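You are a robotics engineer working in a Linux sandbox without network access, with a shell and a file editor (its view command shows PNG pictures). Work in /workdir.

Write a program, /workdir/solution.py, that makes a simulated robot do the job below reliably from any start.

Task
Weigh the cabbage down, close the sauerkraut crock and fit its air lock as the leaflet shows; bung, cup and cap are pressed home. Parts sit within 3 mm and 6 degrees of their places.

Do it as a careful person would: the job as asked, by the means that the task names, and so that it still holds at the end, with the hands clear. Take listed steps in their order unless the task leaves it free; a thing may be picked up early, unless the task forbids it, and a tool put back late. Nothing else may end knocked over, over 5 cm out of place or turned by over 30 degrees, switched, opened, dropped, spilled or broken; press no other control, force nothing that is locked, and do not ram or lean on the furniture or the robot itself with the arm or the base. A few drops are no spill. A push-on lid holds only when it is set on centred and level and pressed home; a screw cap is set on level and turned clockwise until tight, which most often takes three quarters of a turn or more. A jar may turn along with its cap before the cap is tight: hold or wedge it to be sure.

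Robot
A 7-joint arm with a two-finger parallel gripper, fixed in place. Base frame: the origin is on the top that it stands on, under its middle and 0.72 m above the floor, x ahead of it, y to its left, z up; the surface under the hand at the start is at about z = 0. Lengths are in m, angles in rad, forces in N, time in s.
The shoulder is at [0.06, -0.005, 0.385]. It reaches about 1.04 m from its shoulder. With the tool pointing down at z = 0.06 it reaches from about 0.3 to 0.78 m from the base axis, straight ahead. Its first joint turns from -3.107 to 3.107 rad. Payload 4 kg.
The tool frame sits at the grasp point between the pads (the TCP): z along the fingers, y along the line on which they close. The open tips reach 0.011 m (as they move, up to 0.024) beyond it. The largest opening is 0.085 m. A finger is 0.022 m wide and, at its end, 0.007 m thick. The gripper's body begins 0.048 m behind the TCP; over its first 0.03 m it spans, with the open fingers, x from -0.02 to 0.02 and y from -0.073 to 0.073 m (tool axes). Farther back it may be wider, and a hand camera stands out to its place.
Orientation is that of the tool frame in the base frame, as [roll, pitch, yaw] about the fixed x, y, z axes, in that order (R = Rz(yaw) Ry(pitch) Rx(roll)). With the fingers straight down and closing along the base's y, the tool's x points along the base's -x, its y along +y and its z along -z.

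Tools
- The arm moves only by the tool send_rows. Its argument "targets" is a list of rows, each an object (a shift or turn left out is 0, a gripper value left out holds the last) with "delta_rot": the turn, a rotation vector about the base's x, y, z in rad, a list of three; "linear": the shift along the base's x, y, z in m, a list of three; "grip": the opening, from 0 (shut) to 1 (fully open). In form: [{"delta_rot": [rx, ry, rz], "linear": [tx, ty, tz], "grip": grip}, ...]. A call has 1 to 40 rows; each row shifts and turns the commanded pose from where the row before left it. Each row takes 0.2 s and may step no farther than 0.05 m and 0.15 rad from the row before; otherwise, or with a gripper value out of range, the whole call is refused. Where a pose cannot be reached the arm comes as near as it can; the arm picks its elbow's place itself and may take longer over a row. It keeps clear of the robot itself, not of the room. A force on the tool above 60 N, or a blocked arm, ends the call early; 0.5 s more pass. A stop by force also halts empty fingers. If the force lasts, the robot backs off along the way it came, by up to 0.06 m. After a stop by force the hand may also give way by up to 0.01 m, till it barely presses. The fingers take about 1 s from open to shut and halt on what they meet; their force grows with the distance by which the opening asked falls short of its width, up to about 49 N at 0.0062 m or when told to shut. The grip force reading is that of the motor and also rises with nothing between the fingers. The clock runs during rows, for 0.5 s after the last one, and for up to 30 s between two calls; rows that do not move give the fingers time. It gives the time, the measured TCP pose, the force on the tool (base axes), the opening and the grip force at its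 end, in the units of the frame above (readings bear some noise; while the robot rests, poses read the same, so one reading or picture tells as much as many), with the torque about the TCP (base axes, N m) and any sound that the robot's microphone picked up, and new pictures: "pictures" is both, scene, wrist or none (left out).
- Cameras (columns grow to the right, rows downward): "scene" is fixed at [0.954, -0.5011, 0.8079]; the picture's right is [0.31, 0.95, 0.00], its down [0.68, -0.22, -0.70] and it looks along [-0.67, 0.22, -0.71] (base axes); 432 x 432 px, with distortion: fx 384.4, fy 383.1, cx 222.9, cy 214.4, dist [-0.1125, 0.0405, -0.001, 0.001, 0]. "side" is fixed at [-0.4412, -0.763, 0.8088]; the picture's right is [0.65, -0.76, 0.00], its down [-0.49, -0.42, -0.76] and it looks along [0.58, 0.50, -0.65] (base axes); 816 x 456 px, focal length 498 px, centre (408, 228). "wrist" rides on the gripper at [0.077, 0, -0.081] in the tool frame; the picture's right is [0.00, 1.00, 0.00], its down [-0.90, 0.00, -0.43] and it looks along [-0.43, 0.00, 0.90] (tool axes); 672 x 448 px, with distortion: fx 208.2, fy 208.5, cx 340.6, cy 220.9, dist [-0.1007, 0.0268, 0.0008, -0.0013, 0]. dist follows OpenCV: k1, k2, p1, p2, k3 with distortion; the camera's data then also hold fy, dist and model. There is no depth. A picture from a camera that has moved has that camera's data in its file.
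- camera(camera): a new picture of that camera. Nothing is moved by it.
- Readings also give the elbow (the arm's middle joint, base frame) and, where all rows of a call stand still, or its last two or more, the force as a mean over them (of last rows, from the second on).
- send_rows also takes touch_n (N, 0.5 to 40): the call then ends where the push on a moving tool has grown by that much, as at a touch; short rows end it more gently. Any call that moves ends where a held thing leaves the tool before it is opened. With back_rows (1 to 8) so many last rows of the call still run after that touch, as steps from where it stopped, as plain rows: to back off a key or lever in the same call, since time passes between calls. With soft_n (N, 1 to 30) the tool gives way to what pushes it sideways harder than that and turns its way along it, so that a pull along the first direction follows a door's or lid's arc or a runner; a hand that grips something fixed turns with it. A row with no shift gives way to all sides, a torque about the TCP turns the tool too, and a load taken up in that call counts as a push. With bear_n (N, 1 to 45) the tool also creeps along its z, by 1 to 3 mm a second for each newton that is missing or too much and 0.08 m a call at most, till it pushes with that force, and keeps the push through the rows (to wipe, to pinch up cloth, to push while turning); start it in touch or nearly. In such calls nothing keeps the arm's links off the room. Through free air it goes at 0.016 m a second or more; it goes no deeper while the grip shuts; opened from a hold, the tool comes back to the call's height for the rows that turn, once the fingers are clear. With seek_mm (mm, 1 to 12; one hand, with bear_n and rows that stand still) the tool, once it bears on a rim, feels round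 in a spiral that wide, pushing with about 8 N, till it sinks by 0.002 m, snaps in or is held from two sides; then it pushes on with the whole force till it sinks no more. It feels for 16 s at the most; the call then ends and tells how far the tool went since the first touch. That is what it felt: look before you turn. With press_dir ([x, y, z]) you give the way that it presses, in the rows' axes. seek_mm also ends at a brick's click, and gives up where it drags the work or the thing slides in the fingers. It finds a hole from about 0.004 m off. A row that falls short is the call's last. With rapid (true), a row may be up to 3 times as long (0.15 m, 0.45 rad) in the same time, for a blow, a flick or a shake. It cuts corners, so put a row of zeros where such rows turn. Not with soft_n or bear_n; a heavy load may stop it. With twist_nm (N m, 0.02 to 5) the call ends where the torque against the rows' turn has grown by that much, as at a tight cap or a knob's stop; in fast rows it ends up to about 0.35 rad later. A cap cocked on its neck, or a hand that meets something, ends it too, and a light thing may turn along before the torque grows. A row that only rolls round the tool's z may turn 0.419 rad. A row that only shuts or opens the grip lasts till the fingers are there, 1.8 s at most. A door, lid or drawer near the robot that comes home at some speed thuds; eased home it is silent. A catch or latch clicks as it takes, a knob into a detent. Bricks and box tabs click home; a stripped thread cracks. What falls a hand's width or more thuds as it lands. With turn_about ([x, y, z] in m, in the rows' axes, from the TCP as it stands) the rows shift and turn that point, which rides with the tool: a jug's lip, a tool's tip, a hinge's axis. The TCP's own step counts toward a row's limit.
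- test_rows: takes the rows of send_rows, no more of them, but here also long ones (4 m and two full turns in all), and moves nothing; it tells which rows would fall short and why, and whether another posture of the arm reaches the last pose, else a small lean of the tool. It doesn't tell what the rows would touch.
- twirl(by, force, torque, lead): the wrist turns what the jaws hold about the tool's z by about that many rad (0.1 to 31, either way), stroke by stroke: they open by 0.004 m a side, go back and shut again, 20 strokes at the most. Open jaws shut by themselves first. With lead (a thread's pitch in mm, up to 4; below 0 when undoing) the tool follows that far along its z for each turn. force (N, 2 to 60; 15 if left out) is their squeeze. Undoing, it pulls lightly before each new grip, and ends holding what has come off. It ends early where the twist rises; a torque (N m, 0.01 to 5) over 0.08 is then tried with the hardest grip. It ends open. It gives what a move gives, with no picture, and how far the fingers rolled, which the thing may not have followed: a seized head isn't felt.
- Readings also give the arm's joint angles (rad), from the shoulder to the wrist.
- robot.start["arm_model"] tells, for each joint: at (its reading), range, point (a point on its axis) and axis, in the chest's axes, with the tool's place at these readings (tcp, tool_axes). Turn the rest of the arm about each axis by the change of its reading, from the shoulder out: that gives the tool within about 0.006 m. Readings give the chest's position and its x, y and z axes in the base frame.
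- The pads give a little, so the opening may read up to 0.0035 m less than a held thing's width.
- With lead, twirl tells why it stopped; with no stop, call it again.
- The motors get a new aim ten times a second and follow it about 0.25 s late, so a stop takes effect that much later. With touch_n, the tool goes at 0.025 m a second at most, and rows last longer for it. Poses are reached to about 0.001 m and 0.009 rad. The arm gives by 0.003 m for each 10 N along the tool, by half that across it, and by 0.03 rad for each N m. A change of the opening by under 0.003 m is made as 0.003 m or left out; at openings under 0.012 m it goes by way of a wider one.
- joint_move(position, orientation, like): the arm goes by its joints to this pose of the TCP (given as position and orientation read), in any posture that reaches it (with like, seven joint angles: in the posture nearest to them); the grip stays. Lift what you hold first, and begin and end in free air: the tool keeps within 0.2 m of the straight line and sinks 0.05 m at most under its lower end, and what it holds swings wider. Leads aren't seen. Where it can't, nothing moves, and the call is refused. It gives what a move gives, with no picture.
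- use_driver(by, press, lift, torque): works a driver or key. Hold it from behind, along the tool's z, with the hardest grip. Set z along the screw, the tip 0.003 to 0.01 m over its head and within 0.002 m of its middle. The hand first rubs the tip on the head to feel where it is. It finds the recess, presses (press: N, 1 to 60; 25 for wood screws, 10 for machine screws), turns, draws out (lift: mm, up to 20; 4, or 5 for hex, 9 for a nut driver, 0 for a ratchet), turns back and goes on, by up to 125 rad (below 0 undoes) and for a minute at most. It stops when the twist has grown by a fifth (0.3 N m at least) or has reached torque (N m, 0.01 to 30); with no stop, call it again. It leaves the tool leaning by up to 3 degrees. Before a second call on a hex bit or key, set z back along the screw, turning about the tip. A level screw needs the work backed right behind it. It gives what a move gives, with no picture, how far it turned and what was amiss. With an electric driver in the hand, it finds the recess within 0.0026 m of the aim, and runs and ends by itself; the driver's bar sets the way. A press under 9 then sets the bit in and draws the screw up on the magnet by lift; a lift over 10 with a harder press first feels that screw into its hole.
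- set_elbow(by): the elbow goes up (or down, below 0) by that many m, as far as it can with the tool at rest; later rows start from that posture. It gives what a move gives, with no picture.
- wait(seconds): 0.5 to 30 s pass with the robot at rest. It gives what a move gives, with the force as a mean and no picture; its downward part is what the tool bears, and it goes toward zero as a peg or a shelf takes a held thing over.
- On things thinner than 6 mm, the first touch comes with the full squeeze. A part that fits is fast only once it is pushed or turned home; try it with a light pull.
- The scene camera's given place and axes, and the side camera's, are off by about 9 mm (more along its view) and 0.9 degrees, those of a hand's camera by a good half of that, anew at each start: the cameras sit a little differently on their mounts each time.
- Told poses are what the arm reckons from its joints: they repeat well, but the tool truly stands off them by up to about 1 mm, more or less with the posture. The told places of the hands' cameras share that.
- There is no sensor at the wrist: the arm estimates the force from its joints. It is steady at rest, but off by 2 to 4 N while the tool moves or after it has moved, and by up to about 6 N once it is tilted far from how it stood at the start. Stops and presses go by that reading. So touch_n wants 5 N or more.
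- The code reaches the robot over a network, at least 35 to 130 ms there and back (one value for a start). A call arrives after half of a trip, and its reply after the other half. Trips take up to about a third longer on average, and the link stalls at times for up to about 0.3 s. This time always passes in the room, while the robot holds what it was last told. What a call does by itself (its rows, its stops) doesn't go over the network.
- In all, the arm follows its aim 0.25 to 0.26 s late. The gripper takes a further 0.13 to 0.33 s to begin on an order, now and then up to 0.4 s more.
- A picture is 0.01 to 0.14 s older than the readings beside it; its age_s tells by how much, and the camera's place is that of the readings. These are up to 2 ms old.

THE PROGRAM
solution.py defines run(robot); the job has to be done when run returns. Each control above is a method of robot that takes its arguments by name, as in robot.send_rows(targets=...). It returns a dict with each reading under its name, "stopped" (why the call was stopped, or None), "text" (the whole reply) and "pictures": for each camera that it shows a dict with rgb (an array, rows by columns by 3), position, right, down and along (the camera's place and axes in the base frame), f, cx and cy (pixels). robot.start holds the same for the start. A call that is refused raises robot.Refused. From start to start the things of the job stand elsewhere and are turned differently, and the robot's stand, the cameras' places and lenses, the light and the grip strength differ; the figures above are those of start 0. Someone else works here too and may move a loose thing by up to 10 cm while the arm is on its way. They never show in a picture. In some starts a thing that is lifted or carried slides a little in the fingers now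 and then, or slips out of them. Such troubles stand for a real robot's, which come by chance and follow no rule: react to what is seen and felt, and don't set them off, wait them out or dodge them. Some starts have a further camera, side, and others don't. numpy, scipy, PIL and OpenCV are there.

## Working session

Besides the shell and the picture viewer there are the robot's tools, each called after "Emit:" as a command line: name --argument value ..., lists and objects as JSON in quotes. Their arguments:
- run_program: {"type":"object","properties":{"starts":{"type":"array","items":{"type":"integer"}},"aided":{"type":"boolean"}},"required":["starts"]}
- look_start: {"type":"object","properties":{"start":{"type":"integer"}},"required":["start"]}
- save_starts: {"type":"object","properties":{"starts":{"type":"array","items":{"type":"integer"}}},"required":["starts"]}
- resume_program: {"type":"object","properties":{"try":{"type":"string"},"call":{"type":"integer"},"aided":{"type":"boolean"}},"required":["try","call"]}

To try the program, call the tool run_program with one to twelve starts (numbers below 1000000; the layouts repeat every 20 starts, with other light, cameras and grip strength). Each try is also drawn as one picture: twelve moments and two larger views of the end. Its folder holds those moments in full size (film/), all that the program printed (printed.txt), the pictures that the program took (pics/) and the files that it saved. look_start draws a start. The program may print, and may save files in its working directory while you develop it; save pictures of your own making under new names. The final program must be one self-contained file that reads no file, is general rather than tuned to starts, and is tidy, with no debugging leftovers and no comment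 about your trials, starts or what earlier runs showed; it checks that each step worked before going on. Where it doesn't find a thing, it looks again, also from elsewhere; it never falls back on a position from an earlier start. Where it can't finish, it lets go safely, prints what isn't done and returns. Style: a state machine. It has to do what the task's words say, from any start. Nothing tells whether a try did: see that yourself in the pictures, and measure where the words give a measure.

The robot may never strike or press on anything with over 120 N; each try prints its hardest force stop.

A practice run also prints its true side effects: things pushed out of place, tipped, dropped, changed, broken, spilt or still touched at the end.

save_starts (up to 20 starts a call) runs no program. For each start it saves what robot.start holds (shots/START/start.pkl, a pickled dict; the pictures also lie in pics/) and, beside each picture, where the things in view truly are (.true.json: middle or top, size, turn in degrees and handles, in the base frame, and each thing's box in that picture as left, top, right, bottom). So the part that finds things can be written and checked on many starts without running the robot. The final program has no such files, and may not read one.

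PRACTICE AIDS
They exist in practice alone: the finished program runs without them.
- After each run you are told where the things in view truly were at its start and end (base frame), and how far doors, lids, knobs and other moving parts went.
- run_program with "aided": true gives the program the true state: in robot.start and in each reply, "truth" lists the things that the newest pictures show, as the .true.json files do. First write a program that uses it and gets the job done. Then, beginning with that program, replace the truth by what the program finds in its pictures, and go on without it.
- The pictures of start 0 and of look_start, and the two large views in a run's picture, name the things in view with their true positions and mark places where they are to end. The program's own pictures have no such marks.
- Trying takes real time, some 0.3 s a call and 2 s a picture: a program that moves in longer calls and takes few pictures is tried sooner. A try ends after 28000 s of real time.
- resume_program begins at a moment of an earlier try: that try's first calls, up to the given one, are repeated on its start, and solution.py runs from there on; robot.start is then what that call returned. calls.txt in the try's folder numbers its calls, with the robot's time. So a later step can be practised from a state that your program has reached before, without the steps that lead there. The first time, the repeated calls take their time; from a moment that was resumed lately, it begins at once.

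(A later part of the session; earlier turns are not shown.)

```bash
cd /workdir && wc -l src/*.py dev/*.py && cat mk.sh && cat src/s0_head.py src/s1*.py src/s2*.py
```

```text
     6 src/s0_head.py
   231 src/s1_geometry.py
   157 src/s2_parts.py
   359 src/s3_vision.py
   306 src/s4_arm.py
   130 src/s5_plan.py
   380 src/s6_job.py
    34 dev/ba.py
    19 dev/c1.py
    12 dev/core.py
    23 dev/e1.py
    22 dev/e2.py
    31 dev/e3.py
    49 dev/e4.py
     8 dev/ed.py
    11 dev/hist.py
    69 dev/lib.py
    30 dev/m1.py
    45 dev/m2.py
    30 dev/m3.py
    38 dev/meas.py
     9 dev/mont.py
    37 dev/rec.py
     5 dev/sec.py
     1 dev/short.py
    11 dev/show.py
     7 dev/t0.py
    23 dev/t1.py
    16 dev/t2.py
     4 dev/t3.py
    31 dev/t4.py
    26 dev/t5.py
     8 dev/t6.py
     7 dev/truth.py
    67 dev/wrap.py
  2242 total
#!/bin/sh
cd /workdir
if [ "$1" = final ]; then cat src/s[0-9]*.py > solution.py; else cat src/s[0-9]*.py dev/wrap.py $1 > solution.py; fi
python3 -c "import ast;ast.parse(open('solution.py').read())" && wc -l solution.py
"""Closes a sauerkraut crock and fits its air lock, part by part in the leaflet's order.

Each part is found by fitting its shape to the wrist camera's pictures, turned over on the
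board if need be, lowered into its seat by touch, pressed home if it is a push fit, and
inspected before the next one is begun.
"""
import itertools
from dataclasses import dataclass
from enum import Enum, auto
from functools import cache, cached_property

import cv2
import numpy as np
from scipy import ndimage
from scipy.spatial.transform import Rotation

MM = 1e-3
DEG = np.pi / 180
X, Y, Z = np.eye(3)


# --------------------------------------------------------------------------
# Poses (4 x 4 matrices)
# --------------------------------------------------------------------------

def unit(vectors):
    return vectors / np.maximum(np.linalg.norm(vectors, axis=-1, keepdims=True), 1e-12)


def heading(angle):
    return np.array([np.cos(angle), np.sin(angle), 0.0])


def bearing(vector):
    return np.arctan2(vector[1], vector[0])


def level(vector):
    return vector * np.array([1, 1, 0])


def sideways(first, second):
    return np.linalg.norm(level(first - second))


def turn(vector):
    return cv2.Rodrigues(np.asarray(vector, float))[0]


def turn_between(start, end):
    """The rotation vector, in base axes, from one pose to another."""
    return Rotation.from_matrix(end[:3, :3] @ start[:3, :3].T).as_rotvec()


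def pose_at(position=(0, 0, 0), axes=np.eye(3)):
    pose = np.eye(4)
    pose[:3, :3], pose[:3, 3] = axes, position
    return pose


def inverse(pose):
    return pose_at(-pose[:3, :3].T @ pose[:3, 3], pose[:3, :3].T)


def apply(pose, points):
    return points @ pose[:3, :3].T + pose[:3, 3]


def shifted(pose, shift):
    return pose_at(pose[:3, 3] + shift, pose[:3, :3])


def turned(pose, vector, pivot):
    axes = turn(vector)
    return pose_at(pivot - axes @ pivot, axes) @ pose


def blend(start, end, share):
    return pose_at(start[:3, 3] + share * (end[:3, 3] - start[:3, 3]),
                   turn(share * turn_between(start, end)) @ start[:3, :3])


def tilt(pose):
    return np.arccos(np.clip(pose[2, 2], -1, 1))


def pointing_down(position, yaw):
    """A tool pose with the fingers down and the camera on the side of yaw."""
    return pose_at(position, np.column_stack([heading(yaw), heading(yaw - np.pi / 2), -Z]))


def grid(*axes):
    return np.stack(np.meshgrid(*axes, indexing="ij"), axis=-1)


def around(span, step):
    count = round(span / step)
    return np.arange(-count, count + 1) * step


def spaced(start, end, step):
    """Evenly spaced points between two points, the ends left out."""
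    start, end = np.asarray(start, float), np.asarray(end, float)
    count = max(1, round(np.linalg.norm(end - start) / step))
    return start + (np.arange(count)[:, None] + 0.5) / count * (end - start)


# --------------------------------------------------------------------------
# Shapes
# --------------------------------------------------------------------------

class Outline:
    """A closed anticlockwise polygon, given in mm."""

    CELL = 0.25 * MM

    def __init__(self, corners):
        self.corners = np.array(corners, float) * MM
        self.sides = list(zip(self.corners, np.roll(self.corners, -1, axis=0)))
        along = unit(np.roll(self.corners, -1, axis=0) - self.corners)
        self.sharp = self.corners[(along * np.roll(along, 1, axis=0)).sum(1) < np.cos(40 * DEG)]
        self.origin = self.corners.min(0) - 2 * self.CELL
        cells = np.round((self.corners - self.origin) / self.CELL).astype(np.int32)
        filled = cv2.fillPoly(np.zeros(cells.max(0)[::-1] + 3, np.uint8), [cells], 1)
        self.filled = cv2.erode(filled, np.ones((3, 3), np.uint8)) > 0

    def contains(self, first, second):
        rows, columns = self.filled.shape
        column = np.clip((first - self.origin[0]) / self.CELL + 0.5, 0, columns - 1).astype(int)
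        row = np.clip((second - self.origin[1]) / self.CELL + 0.5, 0, rows - 1).astype(int)
        return self.filled[row, column]


class Lathe:
    """A solid of revolution about z, from its (radius, height) outline in mm."""

    def __init__(self, corners):
        self.outline = Outline(corners)

    def contains(self, points):
        return self.outline.contains(np.hypot(points[..., 0], points[..., 1]), points[..., 2])

    def creases(self, step):
        for radius, height in self.outline.sharp:
            if radius > 0:
                angles = np.linspace(0, 2 * np.pi, max(8, round(2 * np.pi * radius / step)), endpoint=False)
                outward = np.column_stack([np.cos(angles), np.sin(angles), 0 * angles])
                yield radius * outward + height * Z, np.cross(Z, outward)

    def contours(self, eye, step):
        for (r0, z0), (r1, z1) in self.outline.sides:
            if z1 - z0 < step:
                continue
            cosine = (r0 + (eye[2] - z0) * (r1 - r0) / (z1 - z0)) / max(np.hypot(*eye[:2]), 1e-9)
            if abs(cosine) < 1:
                for side in (-1, 1):
                    outward = heading(bearing(eye) + side * np.arccos(cosine))
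                    yield line(r0 * outward + z0 * Z, r1 * outward + z1 * Z, step)


class Prism:
    """An (x, y) outline drawn out between two heights, all in mm."""

    def __init__(self, corners, bottom, top):
        self.outline = Outline(corners)
        self.bottom, self.top = bottom * MM, top * MM

    def contains(self, points):
        between = (points[..., 2] > self.bottom + Outline.CELL) & (points[..., 2] < self.top - Outline.CELL)
        return between & self.outline.contains(points[..., 0], points[..., 1])

    def creases(self, step):
        for (start, end), height in itertools.product(self.outline.sides, (self.bottom, self.top)):
            yield line([*start, height], [*end, height], step)
        for corner in self.outline.sharp:
            yield line([*corner, self.bottom], [*corner, self.top], step)

    def contours(self, eye, step):
        return ()


def line(start, end, step):
    points = spaced(start, end, step)
    return points, np.tile(unit(np.subtract(end, start)), (len(points), 1))


def box(x0, x1, y0, y1, z0, z1):
    return Prism([(x0, y0), (x1, y0), (x1, y1), (x0, y1)], z0, z1)


def arc(radius, cut, count):
    """The corners of the part of a circle that lies beyond y = cut."""
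    first = np.arcsin(cut / radius)
    return [radius * heading(angle)[:2] for angle in np.linspace(first, np.pi - first, count)]


class Shape:
    """A union of solids that knows which of its edges an eye can see."""

    def __init__(self, solids, step):
        self.solids, self.step = solids, step * MM
        creases = [crease for solid in solids for crease in solid.creases(self.step)]
        self.points, self.tangents = map(np.vstack, zip(*creases))
        low, high = self.points.min(0), self.points.max(0)
        self.middle, self.height = np.round((low + high) / 2, 4), high[2]
        self.radius = np.linalg.norm((self.points - self.middle)[:, :2], axis=1).max()
        self.reach = np.linalg.norm(self.points - self.middle, axis=1).max()

    @cached_property
    def skin(self):
        """Points all over the surface."""
        low, high = self.points.min(0), self.points.max(0)
        cells = grid(*(np.arange(low[i] + 0.5 * MM, high[i], 2 * MM) for i in range(3)))
        filled = np.any([solid.contains(cells) for solid in self.solids], axis=0)
        return np.vstack([self.points, cells[filled & ~ndimage.binary_erosion(filled)] + 1.5 * MM * Z])

    def hides(self, points, eye):
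        """Whether the shape stands between each point and the eye (own frame)."""
        rays = unit(eye - points)
        nearest = ((self.middle - points) * rays).sum(1)
        spare = self.reach ** 2 + nearest ** 2 - ((self.middle - points) ** 2).sum(1)
        half = np.sqrt(np.maximum(spare, 0))
        first, last = np.maximum(nearest - half, 0.8 * MM), nearest + half
        hidden = (spare > 0) & (last > first)
        lengths = first[hidden, None] + (last - first)[hidden, None] * np.linspace(0, 1, 56) ** 1.4
        samples = points[hidden, None] + rays[hidden, None] * lengths[..., None]
        hidden[hidden] = np.any([solid.contains(samples).any(1) for solid in self.solids], axis=0)
        return hidden

    def edges(self, eye):
        """Points and tangents of the edges seen from the eye (own frame)."""
        contours = [contour for solid in self.solids for contour in solid.contours(eye, self.step)]
        points, tangents = map(np.vstack, zip((self.points, self.tangents), *contours))
        seen = ~self.hides(points, eye)
        return points[seen], tangents[seen]


# --------------------------------------------------------------------------
# The things of the job. Own frames: origin under the axis, z up; sizes in mm.
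# --------------------------------------------------------------------------

@dataclass(frozen=True)
class Looks:
    """How a thing stands out. Colours are logarithms: (brightness, red/green, green/blue)."""
    contrast: tuple     # the direction in which its colour differs from its surroundings
    level: float        # the height at which it is compared
    inner: float        # a radius that lies on the thing
    outer: float        # a radius that lies beside it
    least: tuple        # bounds of its colour
    most: tuple
    support: float      # the share of its edges that must be seen

    def admits(self, colours):
        return np.all((colours > self.least) & (colours < self.most), axis=-1)


@dataclass(frozen=True)
class Handling:
    """How a part is held and where it goes."""
    pinch: tuple        # the point that is taken between the pads
    depth: float        # how far the finger tips reach past that point
    widths: dict        # the part's width there, by the side that the camera is on, degrees
    squeeze: float      # how far the opening asked falls short of that width
    leans: tuple        # angles of the fingers to the part's axis that allow fitting it, degrees
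    seat: float         # its foot's height over the foot of the crock, or of the lid if it goes on that
    entry: float        # how far it slides down into its seat
    rim: float = 0      # the height on the seated part at which the finger tips meet a rim
    release: float = 14  # how much wider than the part the fingers may open in its seat
    pressed: bool = False


@dataclass(frozen=True, eq=False)
class Kind:
    name: str
    shape: Shape
    looks: Looks = None
    handling: Handling = None
    round: bool = True
    lying: tuple = ()   # its tilts when it lies on its side, degrees


def crock_shape():
    body = Lathe([(0, 0), (64, 0), (72, 50), (73.5, 110), (75.5, 155), (71.8, 155),
                  (71.8, 149.3), (60.3, 150), (60.3, 98), (0, 98)])
    outer = np.array([(72, 24.7), (81.8, 22.7), (89.1, 17.9), (92, 9.5)])
    inner = np.array([(72, 16.4), (79.7, 14.7), (82.6, 12.8), (83.7, 9.5)])
    handle = np.vstack([outer * (1, -1), outer[::-1], inner, inner[::-1] * (1, -1)])
    return Shape([body, Prism(handle, 116.3, 117.7), Prism(-handle, 116.3, 117.7)], 6)


def pads_shape():
    layers = [sorted((side * inner, side * outer)) for side in (-1, 1)
              for inner, outer in ((42.5, 44.3), (44.3, 49.3))]
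    return Shape([box(-11, 11, *layer, -26.5, 7.3) for layer in layers], 2)


SLIGHT_LEANS = (0, -8, 8, -16, 16)

PADS = Kind("open finger pads", pads_shape(), round=False)
BOARD = Kind("board", Shape([box(-430, 430, -165, 165, 0, 12)], 20), round=False)
STAND = Kind(
    "wooden stand", Shape([Lathe([(5, 0), (15, 0), (15, 21), (5, 21)])], 2.5),
    Looks((0, 1, 1), 18, 9, 25, (4.3, 0.1, 0.18), (5.7, 0.5, 0.7), 0.35))
CROCK = Kind(
    "crock", crock_shape(),
    Looks((1, 0, 1), 152, 64, 80, (4.7, -0.1, -0.05), (5.7, 0.25, 0.5), 0.3), round=False)
DISC = Kind(
    "pressing disc", Shape([Lathe([(0, 0), (57.5, 0), (57.5, 8), (11, 8), (11, 46), (0, 46)])], 4),
    Looks((1, 1, 1), 8, 48, 67, (4.4, 0.05, 0.1), (5.6, 0.5, 0.65), 0.4),
    Handling((0, 0, 34), 13, {0: 22}, 9, SLIGHT_LEANS, 98, 57))
WEIGHT = Kind(
    "half weight",
    Shape([Prism(arc(55.9, 1.5, 36) + arc(13.9, 1.5, 10)[::-1], 0, 19.8), box(-19.4, 19.4, 28.5, 39.5, 20, 37.4)], 4),
    Looks((-0.3, -1, -1), 20, 15, 48, (3.3, -0.2, -0.2), (5.4, 0.2, 0.28), 0.4),
    Handling((0, 34, 33), 9, {0: 12, 90: 39, 180: 12, 270: 39}, 12, SLIGHT_LEANS, 106, 49, release=7),
    round=False)
GASKET = Kind(
    "gasket", Shape([Lathe([(61, 0), (69.4, 0), (69.4, 10), (61, 10)])], 6),
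    Looks((0, 1, 0), 7, 65, 80, (4.0, 0.2, -0.1), (5.6, 1.1, 0.4), 0.4),
    Handling((0, 65.2, 6.5), 4.8, {0: 8, 180: 8}, 8, (0,), 150, 5, rim=5))
LID = Kind(
    "lid",
    Shape([Lathe([(54, 0), (58, 0), (58, 9), (74, 9), (74, 14), (19.4, 20), (19.4, 48),
                  (11.8, 48), (11.8, 9), (54, 9)])], 4),
    Looks((-0.5, 1, 0), 14, 63, 85, (3.7, 0.15, -0.05), (5.2, 0.7, 0.45), 0.35),
    Handling((0, 0, 39), 13, {0: 39}, 9, SLIGHT_LEANS, 151, 9))
BUNG = Kind(
    "bung", Shape([Lathe([(4.2, 0), (10.2, 0), (10.6, 14), (15.9, 14), (15.5, 26), (4.4, 26)])], 2),
    Looks((1, -0.5, -1), 20, 9, 26, (4.7, -0.15, -0.15), (5.7, 0.15, 0.18), 0.45),
    Handling((0, 0, 21), 5, {0: 32}, 15, SLIGHT_LEANS, 34, 14, pressed=True), lying=(67, 90))
CUP = Kind(
    "air lock cup",
    Shape([Lathe([(0, 0), (2.6, 0), (3.5, 2), (3.9, 20), (16.8, 20), (16.8, 50), (19.8, 50), (19.8, 53), (16.8, 53),
                  (16.4, 60.3), (15, 60.3), (15, 23), (3.6, 23), (3.6, 64), (0, 64)])], 2.5),
    Looks((1, 0, 0.5), 20, 9, 38, (4.6, -0.15, -0.05), (5.7, 0.2, 0.55), 0.3),
    Handling((0, 0, 35), 11, {0: 34}, 6, (-90, -80, -100), 40, 20, pressed=True), lying=(86,))
BELL = Kind(
    "air lock bell",
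    Shape([Lathe([(0, 34), (10.3, 34), (10.3, 0), (12.4, 0), (12.9, 2), (12.9, 34), (12.1, 36), (0, 36)])], 2),
    Looks((0, -0.5, -0.5), 22, 5, 28, (3.8, -1.2, -0.7), (5.7, -0.12, -0.03), 0.45),
    Handling((0, 0, 27), 5, {0: 26}, 4, SLIGHT_LEANS, 70, 34, rim=31), lying=(90,))
CAP = Kind(
    "air lock cap",
    Shape([Lathe([(0, 18), (17.7, 18), (17.7, 0), (20.3, 0), (20.3, 17.8), (19.3, 20), (0, 20)])], 2.5),
    Looks((0, 0.4, 0), 14, 8, 32, (3.6, 0.6, -0.3), (5.5, 2.0, 0.3), 0.45),
    Handling((0, 0, 13), 8, {0: 41}, 5, SLIGHT_LEANS, 93, 13, pressed=True), lying=(90,))

LEAFLET_ORDER = (DISC, WEIGHT, WEIGHT, GASKET, LID, BUNG, CUP, BELL, CAP)
AIR_LOCK = (BUNG, CUP, BELL, CAP)
LOOK_ALIKES = (BUNG, CUP, STAND)
BOARD_TOP = BOARD.shape.height


@dataclass(eq=False)
class Thing:
    kind: Kind
    pose: np.ndarray
    support: float = 0.0    # the share of its expected edges that the pictures show
    evidence: float = 0.0   # edge length seen less edge length missed, in pixels

    @property
    def middle(self):
        return apply(self.pose, self.kind.shape.middle)

    def hides(self, points, eye):
        back = inverse(self.pose)
        return self.kind.shape.hides(apply(back, points), apply(back, eye))


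# --------------------------------------------------------------------------
# The hand's own shape (tool frame)
# --------------------------------------------------------------------------

FULL_GAP = 0.085


def tip_reach(gap):
    """How far the finger tips reach past the TCP; they swing on links as they close."""
    return np.sqrt(0.05715 ** 2 - (gap / 2 - 0.006) ** 2) - 0.0334


def finger_blocks(gap):
    """The corners of convex blocks that enclose the fingers, their links and the palm."""
    tip, half = tip_reach(gap), gap / 2
    profiles = [
        (0.011, [(half, tip), (half + 0.0075, tip), (half + 0.013, tip - 0.013),
                 (half + 0.013, tip - 0.04), (half, tip - 0.04)]),
        (0.02, [(half, tip - 0.038), (half + 0.013, tip - 0.038), (half + 0.033, tip - 0.045),
                (0.064 + 0.12 * gap, -0.062), (0.005, -0.062)]),
        (0.0375, [(0, -0.06), (0.04, -0.06), (0.04, -0.07), (0, -0.07)])]
    return [np.array([(x, side * y, z) for x in (-width, width) for y, z in profile])
            for width, profile in profiles for side in (-1, 1)]
```

```bash
cd /workdir && cat src/s3*.py
```

```text
# --------------------------------------------------------------------------
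# Vision: the shapes' edges are fitted to the edges in the wrist camera's pictures
# --------------------------------------------------------------------------

# How far a fit may move a thing: shifts along x, y, z and turns about them.
FIXED = np.full(6, 1e-7)
LEVEL = np.array([0.02, 0.02, 0.02, 1e-7, 1e-7, 0.3])
ON_FLOOR = np.array([0.02, 0.02, 1e-7, 1e-7, 1e-7, 0.3])
FREE = np.array([0.02, 0.02, 0.02, 0.3, 0.3, 0.3])
IN_FINGERS = np.array([3 * MM, 0.3 * MM, 3 * MM, 0.3 * DEG, 5 * DEG, 0.3 * DEG])    # in tool axes


class Mount:
    """How the wrist camera truly sits, relative to its told pose."""

    def __init__(self):
        self.error = np.eye(4)


def sample(image, pixels, method=cv2.INTER_LINEAR):
    return cv2.remap(image, np.clip(pixels, -9, 9999).astype(np.float32), None, method)


class View:
    """One picture of the wrist camera."""

    def __init__(self, picture, tool, gap, mount):
        self.picture, self.tool, self.mount = picture, tool, mount
        axes = np.column_stack([picture["right"], picture["down"], picture["along"]])
        self.told = pose_at(picture["position"], Rotation.from_matrix(axes).as_matrix())
        rgb = cv2.GaussianBlur(np.asarray(picture["rgb"], np.float32), (0, 0), 0.7)
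        logs = np.log(rgb + 10)
        self.colour = np.dstack([logs.mean(2), logs[..., 0] - logs[..., 1], logs[..., 1] - logs[..., 2]])
        lab = cv2.cvtColor(rgb / 255, cv2.COLOR_RGB2Lab)
        self.slopes = gx, gy = cv2.Scharr(lab, -1, 1, 0) / 32, cv2.Scharr(lab, -1, 0, 1) / 32
        xx, yy, xy = (gx * gx).sum(2), (gy * gy).sum(2), (gx * gy).sum(2)
        self.faintest = max(0.9, 1.7 * float(np.sqrt(np.median(xx + yy))))
        self.grain = np.dstack([xx - yy, 2 * xy]) / (xx + yy + 2 * self.faintest ** 2)[..., None]
        self.blurred = {}
        hand = np.zeros(rgb.shape[:2], np.uint8)
        for block in finger_blocks(gap):
            cv2.fillConvexPoly(hand, cv2.convexHull(self.project(apply(tool, block)).astype(np.int32)), 1)
        hand[np.flatnonzero(hand[:, round(picture["cx"])]).max():] = 1
        self.open = 1 - cv2.dilate(hand, np.ones((5, 5), np.uint8))

    @property
    def camera(self):
        return self.told @ self.mount.error

    @property
    def eye(self):
        return self.camera[:3, 3]

    def project(self, points):
        picture = self.picture
        local = apply(inverse(self.camera).astype(points.dtype), points)
        depth = np.maximum(local[..., 2], 0.005)
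        x, y = local[..., 0] / depth, local[..., 1] / depth
        k1, k2, p1, p2, k3 = map(float, picture.get("dist", np.zeros(5)))
        r2 = x * x + y * y
        gain = 1 + r2 * (k1 + r2 * (k2 + r2 * k3)) + 2 * (p1 * y + p2 * x)
        return np.stack([picture["f"] * (x * gain + p2 * r2) + picture["cx"],
                         picture.get("fy", picture["f"]) * (y * gain + p1 * r2) + picture["cy"]], axis=-1)

    def shows(self, points, screens=()):
        """Which points lie in the picture and behind neither the hand nor the screening things."""
        seen = sample(self.open, self.project(points)[None], cv2.INTER_NEAREST)[0] > 0
        for screen in screens:
            seen[seen] = ~screen.hides(points[seen], self.eye)
        return seen

    def expected_edges(self, thing, screens):
        """A thing's visible edge points, with their pixels, picture normals and pixel lengths."""
        shape = thing.kind.shape
        pose = self.tool @ thing.pose if thing.kind is PADS else thing.pose
        points, tangents = shape.edges(apply(inverse(pose), self.eye))
        points, tangents = apply(pose, points), tangents @ pose[:3, :3].T
        if thing.kind is not PADS and len(points):
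            seen = self.shows(points, screens)
            points, tangents = points[seen], tangents[seen]
        pixels = self.project(points)
        along = self.project(points + tangents * shape.step / 2) - self.project(points - tangents * shape.step / 2)
        return points, pixels, unit(along)[:, ::-1] * (1, -1), np.linalg.norm(along, axis=1)

    def nearest_edges(self, pixels, normals, reach):
        """The distance along each normal to the likeliest edge; infinite where there is none."""
        offsets = around(reach + 0.5, 0.5)
        places = pixels[:, None] + normals[:, None] * offsets[:, None]
        gx, gy = (sample(slope, places, cv2.INTER_CUBIC) for slope in self.slopes)
        nx, ny = normals.T[..., None, None]
        across = np.linalg.norm(gx * nx + gy * ny, axis=-1)
        along = np.linalg.norm(gx * ny - gy * nx, axis=-1)[:, 1:-1]
        before, here, after = across[:, :-2], across[:, 1:-1], across[:, 2:]
        peaks = (here > before) & (here >= after) & (here > self.faintest) & (here > 1.6 * along)
        merit = peaks * here / (here + 5) * np.exp(-(1.3 * offsets[1:-1] / reach) ** 2)
        exact = offsets[1:-1] + 0.25 * (before - after) / np.minimum(before - 2 * here + after, -1e-6)
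        return np.where(peaks.any(1), exact[np.arange(len(pixels)), merit.argmax(1)], np.inf)

    def agreement(self, thing, shifts, step, screens):
        """For each shift of a thing, how well the picture's edges run along its own."""
        points, _, normals, lengths = self.expected_edges(thing, screens)
        if not len(points):
            return np.zeros(len(shifts))
        blur = max(1, round(0.4 * step * np.median(lengths) / thing.kind.shape.step))
        if blur not in self.blurred:
            self.blurred[blur] = (cv2.GaussianBlur(self.grain, (0, 0), 0.8 * blur)
                                  - 0.6 * cv2.GaussianBlur(self.grain, (0, 0), 3 + 2 * blur))
        grain = sample(self.blurred[blur], self.project((points + shifts[:, None]).astype(np.float32)))
        nx, ny = normals.T
        wanted = np.column_stack([nx * nx - ny * ny, 2 * nx * ny]) * lengths[:, None]
        return grain.reshape(len(shifts), -1) @ wanted.ravel() / np.sqrt(lengths.sum())

    def constraints(self, thing, reach, screens):
        """Weighted equations 'pull . (shift of point) = miss' for the thing's edge points."""
        points, pixels, normals, _ = self.expected_edges(thing, screens)
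        misses = self.nearest_edges(pixels, normals, reach) if len(points) else np.zeros(0)
        found = np.isfinite(misses)
        points, pixels, normals, misses = points[found], pixels[found], normals[found], misses[found]
        pulls = ((self.project(points + 1e-5 * np.eye(3)[:, None]) - pixels) * normals).sum(-1).T / 1e-5
        weights = 1 / np.sqrt(1 + (4 * misses / reach) ** 2) / reach
        return points, pulls * weights[:, None], misses * weights


def scan(thing, views, shifts, step, screens=()):
    """The best of the shifts for a thing, as (score, shifted thing)."""
    scores = sum(view.agreement(thing, shifts, step, screens) for view in views)
    return scores.max(), Thing(thing.kind, shifted(thing.pose, shifts[scores.argmax()]))


def best_of(scored, count):
    return [thing for _, thing in sorted(scored, key=lambda pair: -pair[0])[:count]]


def evidence_for(thing):
    return thing.evidence


def adjust(things, freedoms, views, reaches, screens=(), axes=np.eye(3), mount_freedom=FIXED):
    """Moves the things, and the camera on its mount, until their edges match the pictures."""
    scales = np.concatenate([*freedoms, mount_freedom])
    moved = np.zeros(len(scales))
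    for reach in reaches:
        normal, right = np.eye(len(scales)), -moved
        for (index, thing), view in itertools.product(enumerate(things), views):
            others = [screen for screen in screens if screen is not thing]
            points, pulls, misses = view.constraints(thing, reach, others)
            rows = np.zeros((len(points), len(things) + 1, 2, 3))
            rows[:, index] = np.stack([pulls, np.cross(points - thing.middle, pulls)], axis=1) @ axes
            rows[:, -1] = -np.stack([pulls, np.cross(points - view.eye, pulls)], axis=1) @ view.camera[:3, :3]
            rows = rows.reshape(len(points), len(scales)) * scales
            normal, right = normal + rows.T @ rows, right + rows.T @ misses
        step = np.linalg.solve(normal, right)
        moved = moved + step
        *steps, (shift, spin) = (step * scales).reshape(-1, 2, 3)
        views[0].mount.error = views[0].mount.error @ pose_at(shift, turn(spin))
        for thing, (shift, spin) in zip(things, steps):
            thing.pose = shifted(turned(thing.pose, axes @ spin, thing.middle), axes @ shift)


def rate(thing, views, screens=()):
    """Notes in the thing how well the pictures bear it out."""
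    seen = expected = 0.0
    for view in views:
        _, pixels, normals, lengths = view.expected_edges(thing, screens)
        if len(pixels):
            apart = pixels[:, None] - pixels
            across = np.abs((apart * normals[:, None]).sum(-1))
            along = np.abs((apart[..., ::-1] * (1, -1) * normals[:, None]).sum(-1))
            lengths = lengths / ((across < 1.5) & (along <= lengths[:, None] / 2)).sum(1)
            seen += lengths @ np.exp(-(view.nearest_edges(pixels, normals, 2) / 1.1) ** 4)
            expected += lengths.sum()
    thing.support = seen / (expected + 20)
    thing.evidence = seen - 0.5 * (expected - seen)
    return thing


def fit(thing, views, freedom, screens=(), reaches=(5, 4, 3, 2, 2), axes=np.eye(3)):
    fitted = Thing(thing.kind, thing.pose)
    adjust([fitted], [freedom], views, reaches, screens, axes)
    return rate(fitted, views, screens)


def levelled(thing):
    """The thing set exactly upright, or exactly upside down if that is nearer."""
    axis = thing.pose[:3, 2]
    sine = np.cross(axis, Z * np.sign(axis[2]))
    return Thing(thing.kind, turned(thing.pose, unit(sine) * np.arcsin(np.linalg.norm(sine)), thing.middle))


def has_its_colour(thing, views, screens=()):
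    looks = thing.kind.looks
    centre = thing.middle + (looks.level * MM - thing.kind.shape.middle[2]) * thing.pose[:3, 2]
    ring = np.array([heading(angle) for angle in np.arange(0, 360, 15) * DEG]) * looks.inner * MM
    ring = centre + (ring if thing.kind.lying else ring @ thing.pose[:3, :3].T)
    votes = []
    for view in views:
        points = ring[view.shows(ring, screens)]
        if len(points) > 4:
            colour = np.median(sample(view.colour, view.project(points)[None])[0], axis=0)
            votes.append(looks.admits(colour))
    return sum(votes) >= max(1, len(votes) / 2)


def spots(kind, views, low, high, floor, count):
    """Places between two corners where a patch of the kind's size and colour stands out."""
    looks, cell = kind.looks, 3 * MM
    rim = round(looks.outer * MM / cell) + 1
    xs, ys = (np.arange(low[i] - rim * cell, high[i] + rim * cell, cell) for i in (0, 1))
    places = grid(xs, ys, [floor + looks.level * MM])[:, :, 0]
    inside = places[rim:-rim, rim:-rim]

    def ring(image, radius):
        steps = [rim + np.round(heading(angle)[:2] * radius * MM / cell).astype(int)
                 for angle in np.arange(0, 360, 22.5) * DEG]
        return np.array([image[i:i + inside.shape[0], j:j + inside.shape[1]] for i, j in steps])

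    total, weights = 0.0, 0.05
    for view in views:
        pixels = view.project(places)
        colour = cv2.GaussianBlur(sample(view.colour, pixels), (0, 0), 0.8)
        shade = colour @ np.float32(looks.contrast)
        contrast = np.tanh((ring(shade, looks.inner) - ring(shade, looks.outer)) / 0.25)
        shown = sample(view.open, pixels, cv2.INTER_NEAREST)
        shown = ring(shown, looks.inner) * ring(shown, looks.outer) * unit(view.eye - inside)[..., 2] ** 4
        total = total + shown * np.where(ring(looks.admits(colour), looks.inner), contrast, 0)
        weights = weights + shown
    contrasts = total / weights
    score = cv2.GaussianBlur(contrasts.mean(0) - 0.5 * contrasts.std(0), (0, 0), 1)
    peaks = (score == ndimage.maximum_filter(score, 13)) & (score > 0.03)
    return inside[peaks][np.argsort(-score[peaks])[:count]] * (1, 1, 0) + floor * Z


def attitudes(kind, askew):
    """The orientations from which the search for a thing sets out."""
    spins = [np.eye(3)] if kind.round else [turn(Z * angle * DEG) for angle in range(0, 360, 10)]
    if kind.lying:
        tilts = [(0, 0), (180, 0), *itertools.product(kind.lying, range(0, 360, 15)),
                 *itertools.product([30, 150], range(0, 360, 45))]
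    else:
        tilts = [(0, 0), *itertools.product([10, 22] if askew else [], range(0, 360, 45))]
    return [turn(heading(towards * DEG) * angle * DEG) @ spin for angle, towards in tilts for spin in spins]


def standing_at(kind, spot, axes):
    """The pose of a thing that rests on a spot in the given orientation."""
    lowest = (kind.shape.points @ axes[2]).min()
    return pose_at(spot - (axes @ kind.shape.middle) * (1, 1, 0) - lowest * Z, axes)


def recognise(kind, spot, views, screens, askew):
    """The pose near a spot in which a thing of the kind explains the pictures best."""
    views = sorted(views, key=lambda view: -unit(view.eye - spot)[2])[:3]
    step, span = (3 * MM, 12 * MM) if kind.lying else (4 * MM, 28 * MM)
    heights = around(12 * MM, 6 * MM) - 3 * MM if kind.lying or askew else [0]
    shifts = grid(around(span, step), around(span, step), heights).reshape(-1, 3)
    guesses = [scan(Thing(kind, standing_at(kind, spot, axes)), views[:2], shifts, step, screens)
               for axes in attitudes(kind, askew)]
    freedom = FREE if kind.lying or askew else LEVEL
    best = max((fit(guess, views, freedom, screens) for guess in best_of(guesses, 4)), key=evidence_for)
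    return either_way(best, views, screens) if kind.lying else best


def either_way(thing, views, screens):
    """The thing fitted as it is or turned end for end, whichever the pictures bear out better."""
    other_way = Thing(thing.kind, turned(thing.pose, thing.pose[:3, 0] * np.pi, thing.middle))
    return max((fit(guess, views, FREE, screens) for guess in (thing, other_way)), key=evidence_for)


def identify(kind, spot, views, screens, askew=False):
    """The thing of this kind at a spot, or None if the pictures show something else there."""
    def plausible(thing):
        return thing.support > thing.kind.looks.support and has_its_colour(thing, views, screens)

    thing = recognise(kind, spot, views, screens, askew)
    if not plausible(thing):
        return None
    for other in LOOK_ALIKES if kind in LOOK_ALIKES else ():
        if other is not kind:
            rival = recognise(other, spot, views, screens, False)
            if rival.evidence > thing.evidence and plausible(rival):
                return None
    return thing


def detect(kind, views, low, high, screens=(), count=1, tries=6):
    """Up to count things of a kind on the board or table between two corners, the likeliest first."""
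    found = []
    for spot in spots(kind, views, low, high, BOARD_TOP, tries):
        thing = identify(kind, spot, views, screens)
        if thing:
            found = distinct(found + [thing])
            if len(found) >= count and found[count - 1].support > kind.looks.support + 0.2:
                break
    return found[:count]


def distinct(things):
    kept = []
    for thing in sorted(things, key=lambda thing: -thing.support):
        if all(np.linalg.norm(thing.middle - other.middle) > 0.04 for other in kept):
            kept.append(thing)
    return kept


def find_in_fingers(expected, view):
    """A held part as the picture shows it; its pose is the expected one unless it has clearly slid or turned."""
    kind, axes, step = expected.kind, view.tool[:3, :3], 1.5 * MM
    shifts = grid(around(12 * MM, step), [0], around(15 * MM, step)).reshape(-1, 3) @ axes.T
    pinch = apply(expected.pose, np.array(kind.handling.pinch) * MM)
    guesses = [scan(Thing(kind, turned(expected.pose, axes[:, 1] * angle, pinch)), [view], shifts, step)
               for angle in around(40 * DEG, 4 * DEG)]
    near = fit(expected, [view], IN_FINGERS, (), (3, 2, 2), axes)
    far = max((fit(guess, [view], IN_FINGERS, axes=axes) for guess in best_of(guesses, 3)), key=evidence_for)
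    seen = far if far.support > near.support + 0.08 and far.evidence > near.evidence else near
    moves = apply(seen.pose, kind.shape.points) - apply(expected.pose, kind.shape.points)
    if np.linalg.norm(np.cross(moves, unit(expected.middle - view.eye)), axis=1).mean() < 1.5 * MM:
        seen.pose = expected.pose
    return seen


def find_board(views, things):
    """The board's pose, from the extent of the colour that lies round the things on it."""
    cell, centre = 5 * MM, level(things[0].middle)
    ring = np.array([heading(angle * DEG) for angle in range(0, 360, 10)])
    beside = np.vstack([level(thing.middle) + (thing.kind.shape.radius + 0.02) * ring for thing in things])
    beside += BOARD_TOP * Z
    usual = np.median(np.vstack([sample(view.colour, view.project(beside)[None])[0, view.shows(beside, things)]
                                 for view in views]), axis=0)
    likeness = [(np.exp(-(((view.colour - usual) / (0.6, 0.07, 0.15)) ** 2).sum(2)) - 0.3) * view.open
                for view in views]
    rows, columns = np.round(np.ptp(BOARD.shape.points, axis=0)[:2] / cell).astype(int)
    guesses = []
    for angle in around(8 * DEG, DEG):
        places = centre + grid(around(0.6, cell), around(0.35, cell), [BOARD_TOP])[:, :, 0] @ turn(Z * angle).T
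        votes = sum(sample(like, view.project(places)) * unit(view.eye - places)[..., 2] ** 4
                    for like, view in zip(likeness, views))
        totals = cv2.blur(np.tanh(4 * votes), (int(columns) + 1, int(rows) + 1), borderType=cv2.BORDER_CONSTANT)
        place = level(places.reshape(-1, 3)[totals.argmax()])
        shifts = grid(around(3 * cell, cell / 2), around(3 * cell, cell / 2), [0]).reshape(-1, 3)
        guesses.append((totals.max(), scan(Thing(BOARD, pose_at(place, turn(Z * angle))), views, shifts, cell)[1]))
    return max((fit(guess, views, ON_FLOOR, things) for guess in best_of(guesses, 4)), key=evidence_for)


def calibrate_on_pads(views):
    """Finds the camera's place on the hand from where the open finger pads appear."""
    step = 1.5 * MM
    shifts = grid(*[around(12 * MM, step)] * 3).reshape(-1, 3)
    pads = Thing(PADS, np.eye(4))
    scores = sum(view.agreement(pads, shifts @ view.camera[:3, :3].T, step, ()) for view in views)
    views[0].mount.error = views[0].mount.error @ pose_at(-shifts[scores.argmax()])
    adjust([pads], [FIXED], views, (3, 2, 2), mount_freedom=FREE * (1, 1, 1, 0, 0, 0.03))


def calibrate_on_things(things, views, screens):
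    """Refines the camera's place and aim, and the things' poses, over views from several sides."""
    adjust([Thing(PADS, np.eye(4)), *things], [FIXED] + [LEVEL] * len(things), views, (4, 3, 3, 2, 2, 2),
           screens, mount_freedom=np.repeat([5 * MM, 1 * DEG], 3))
```

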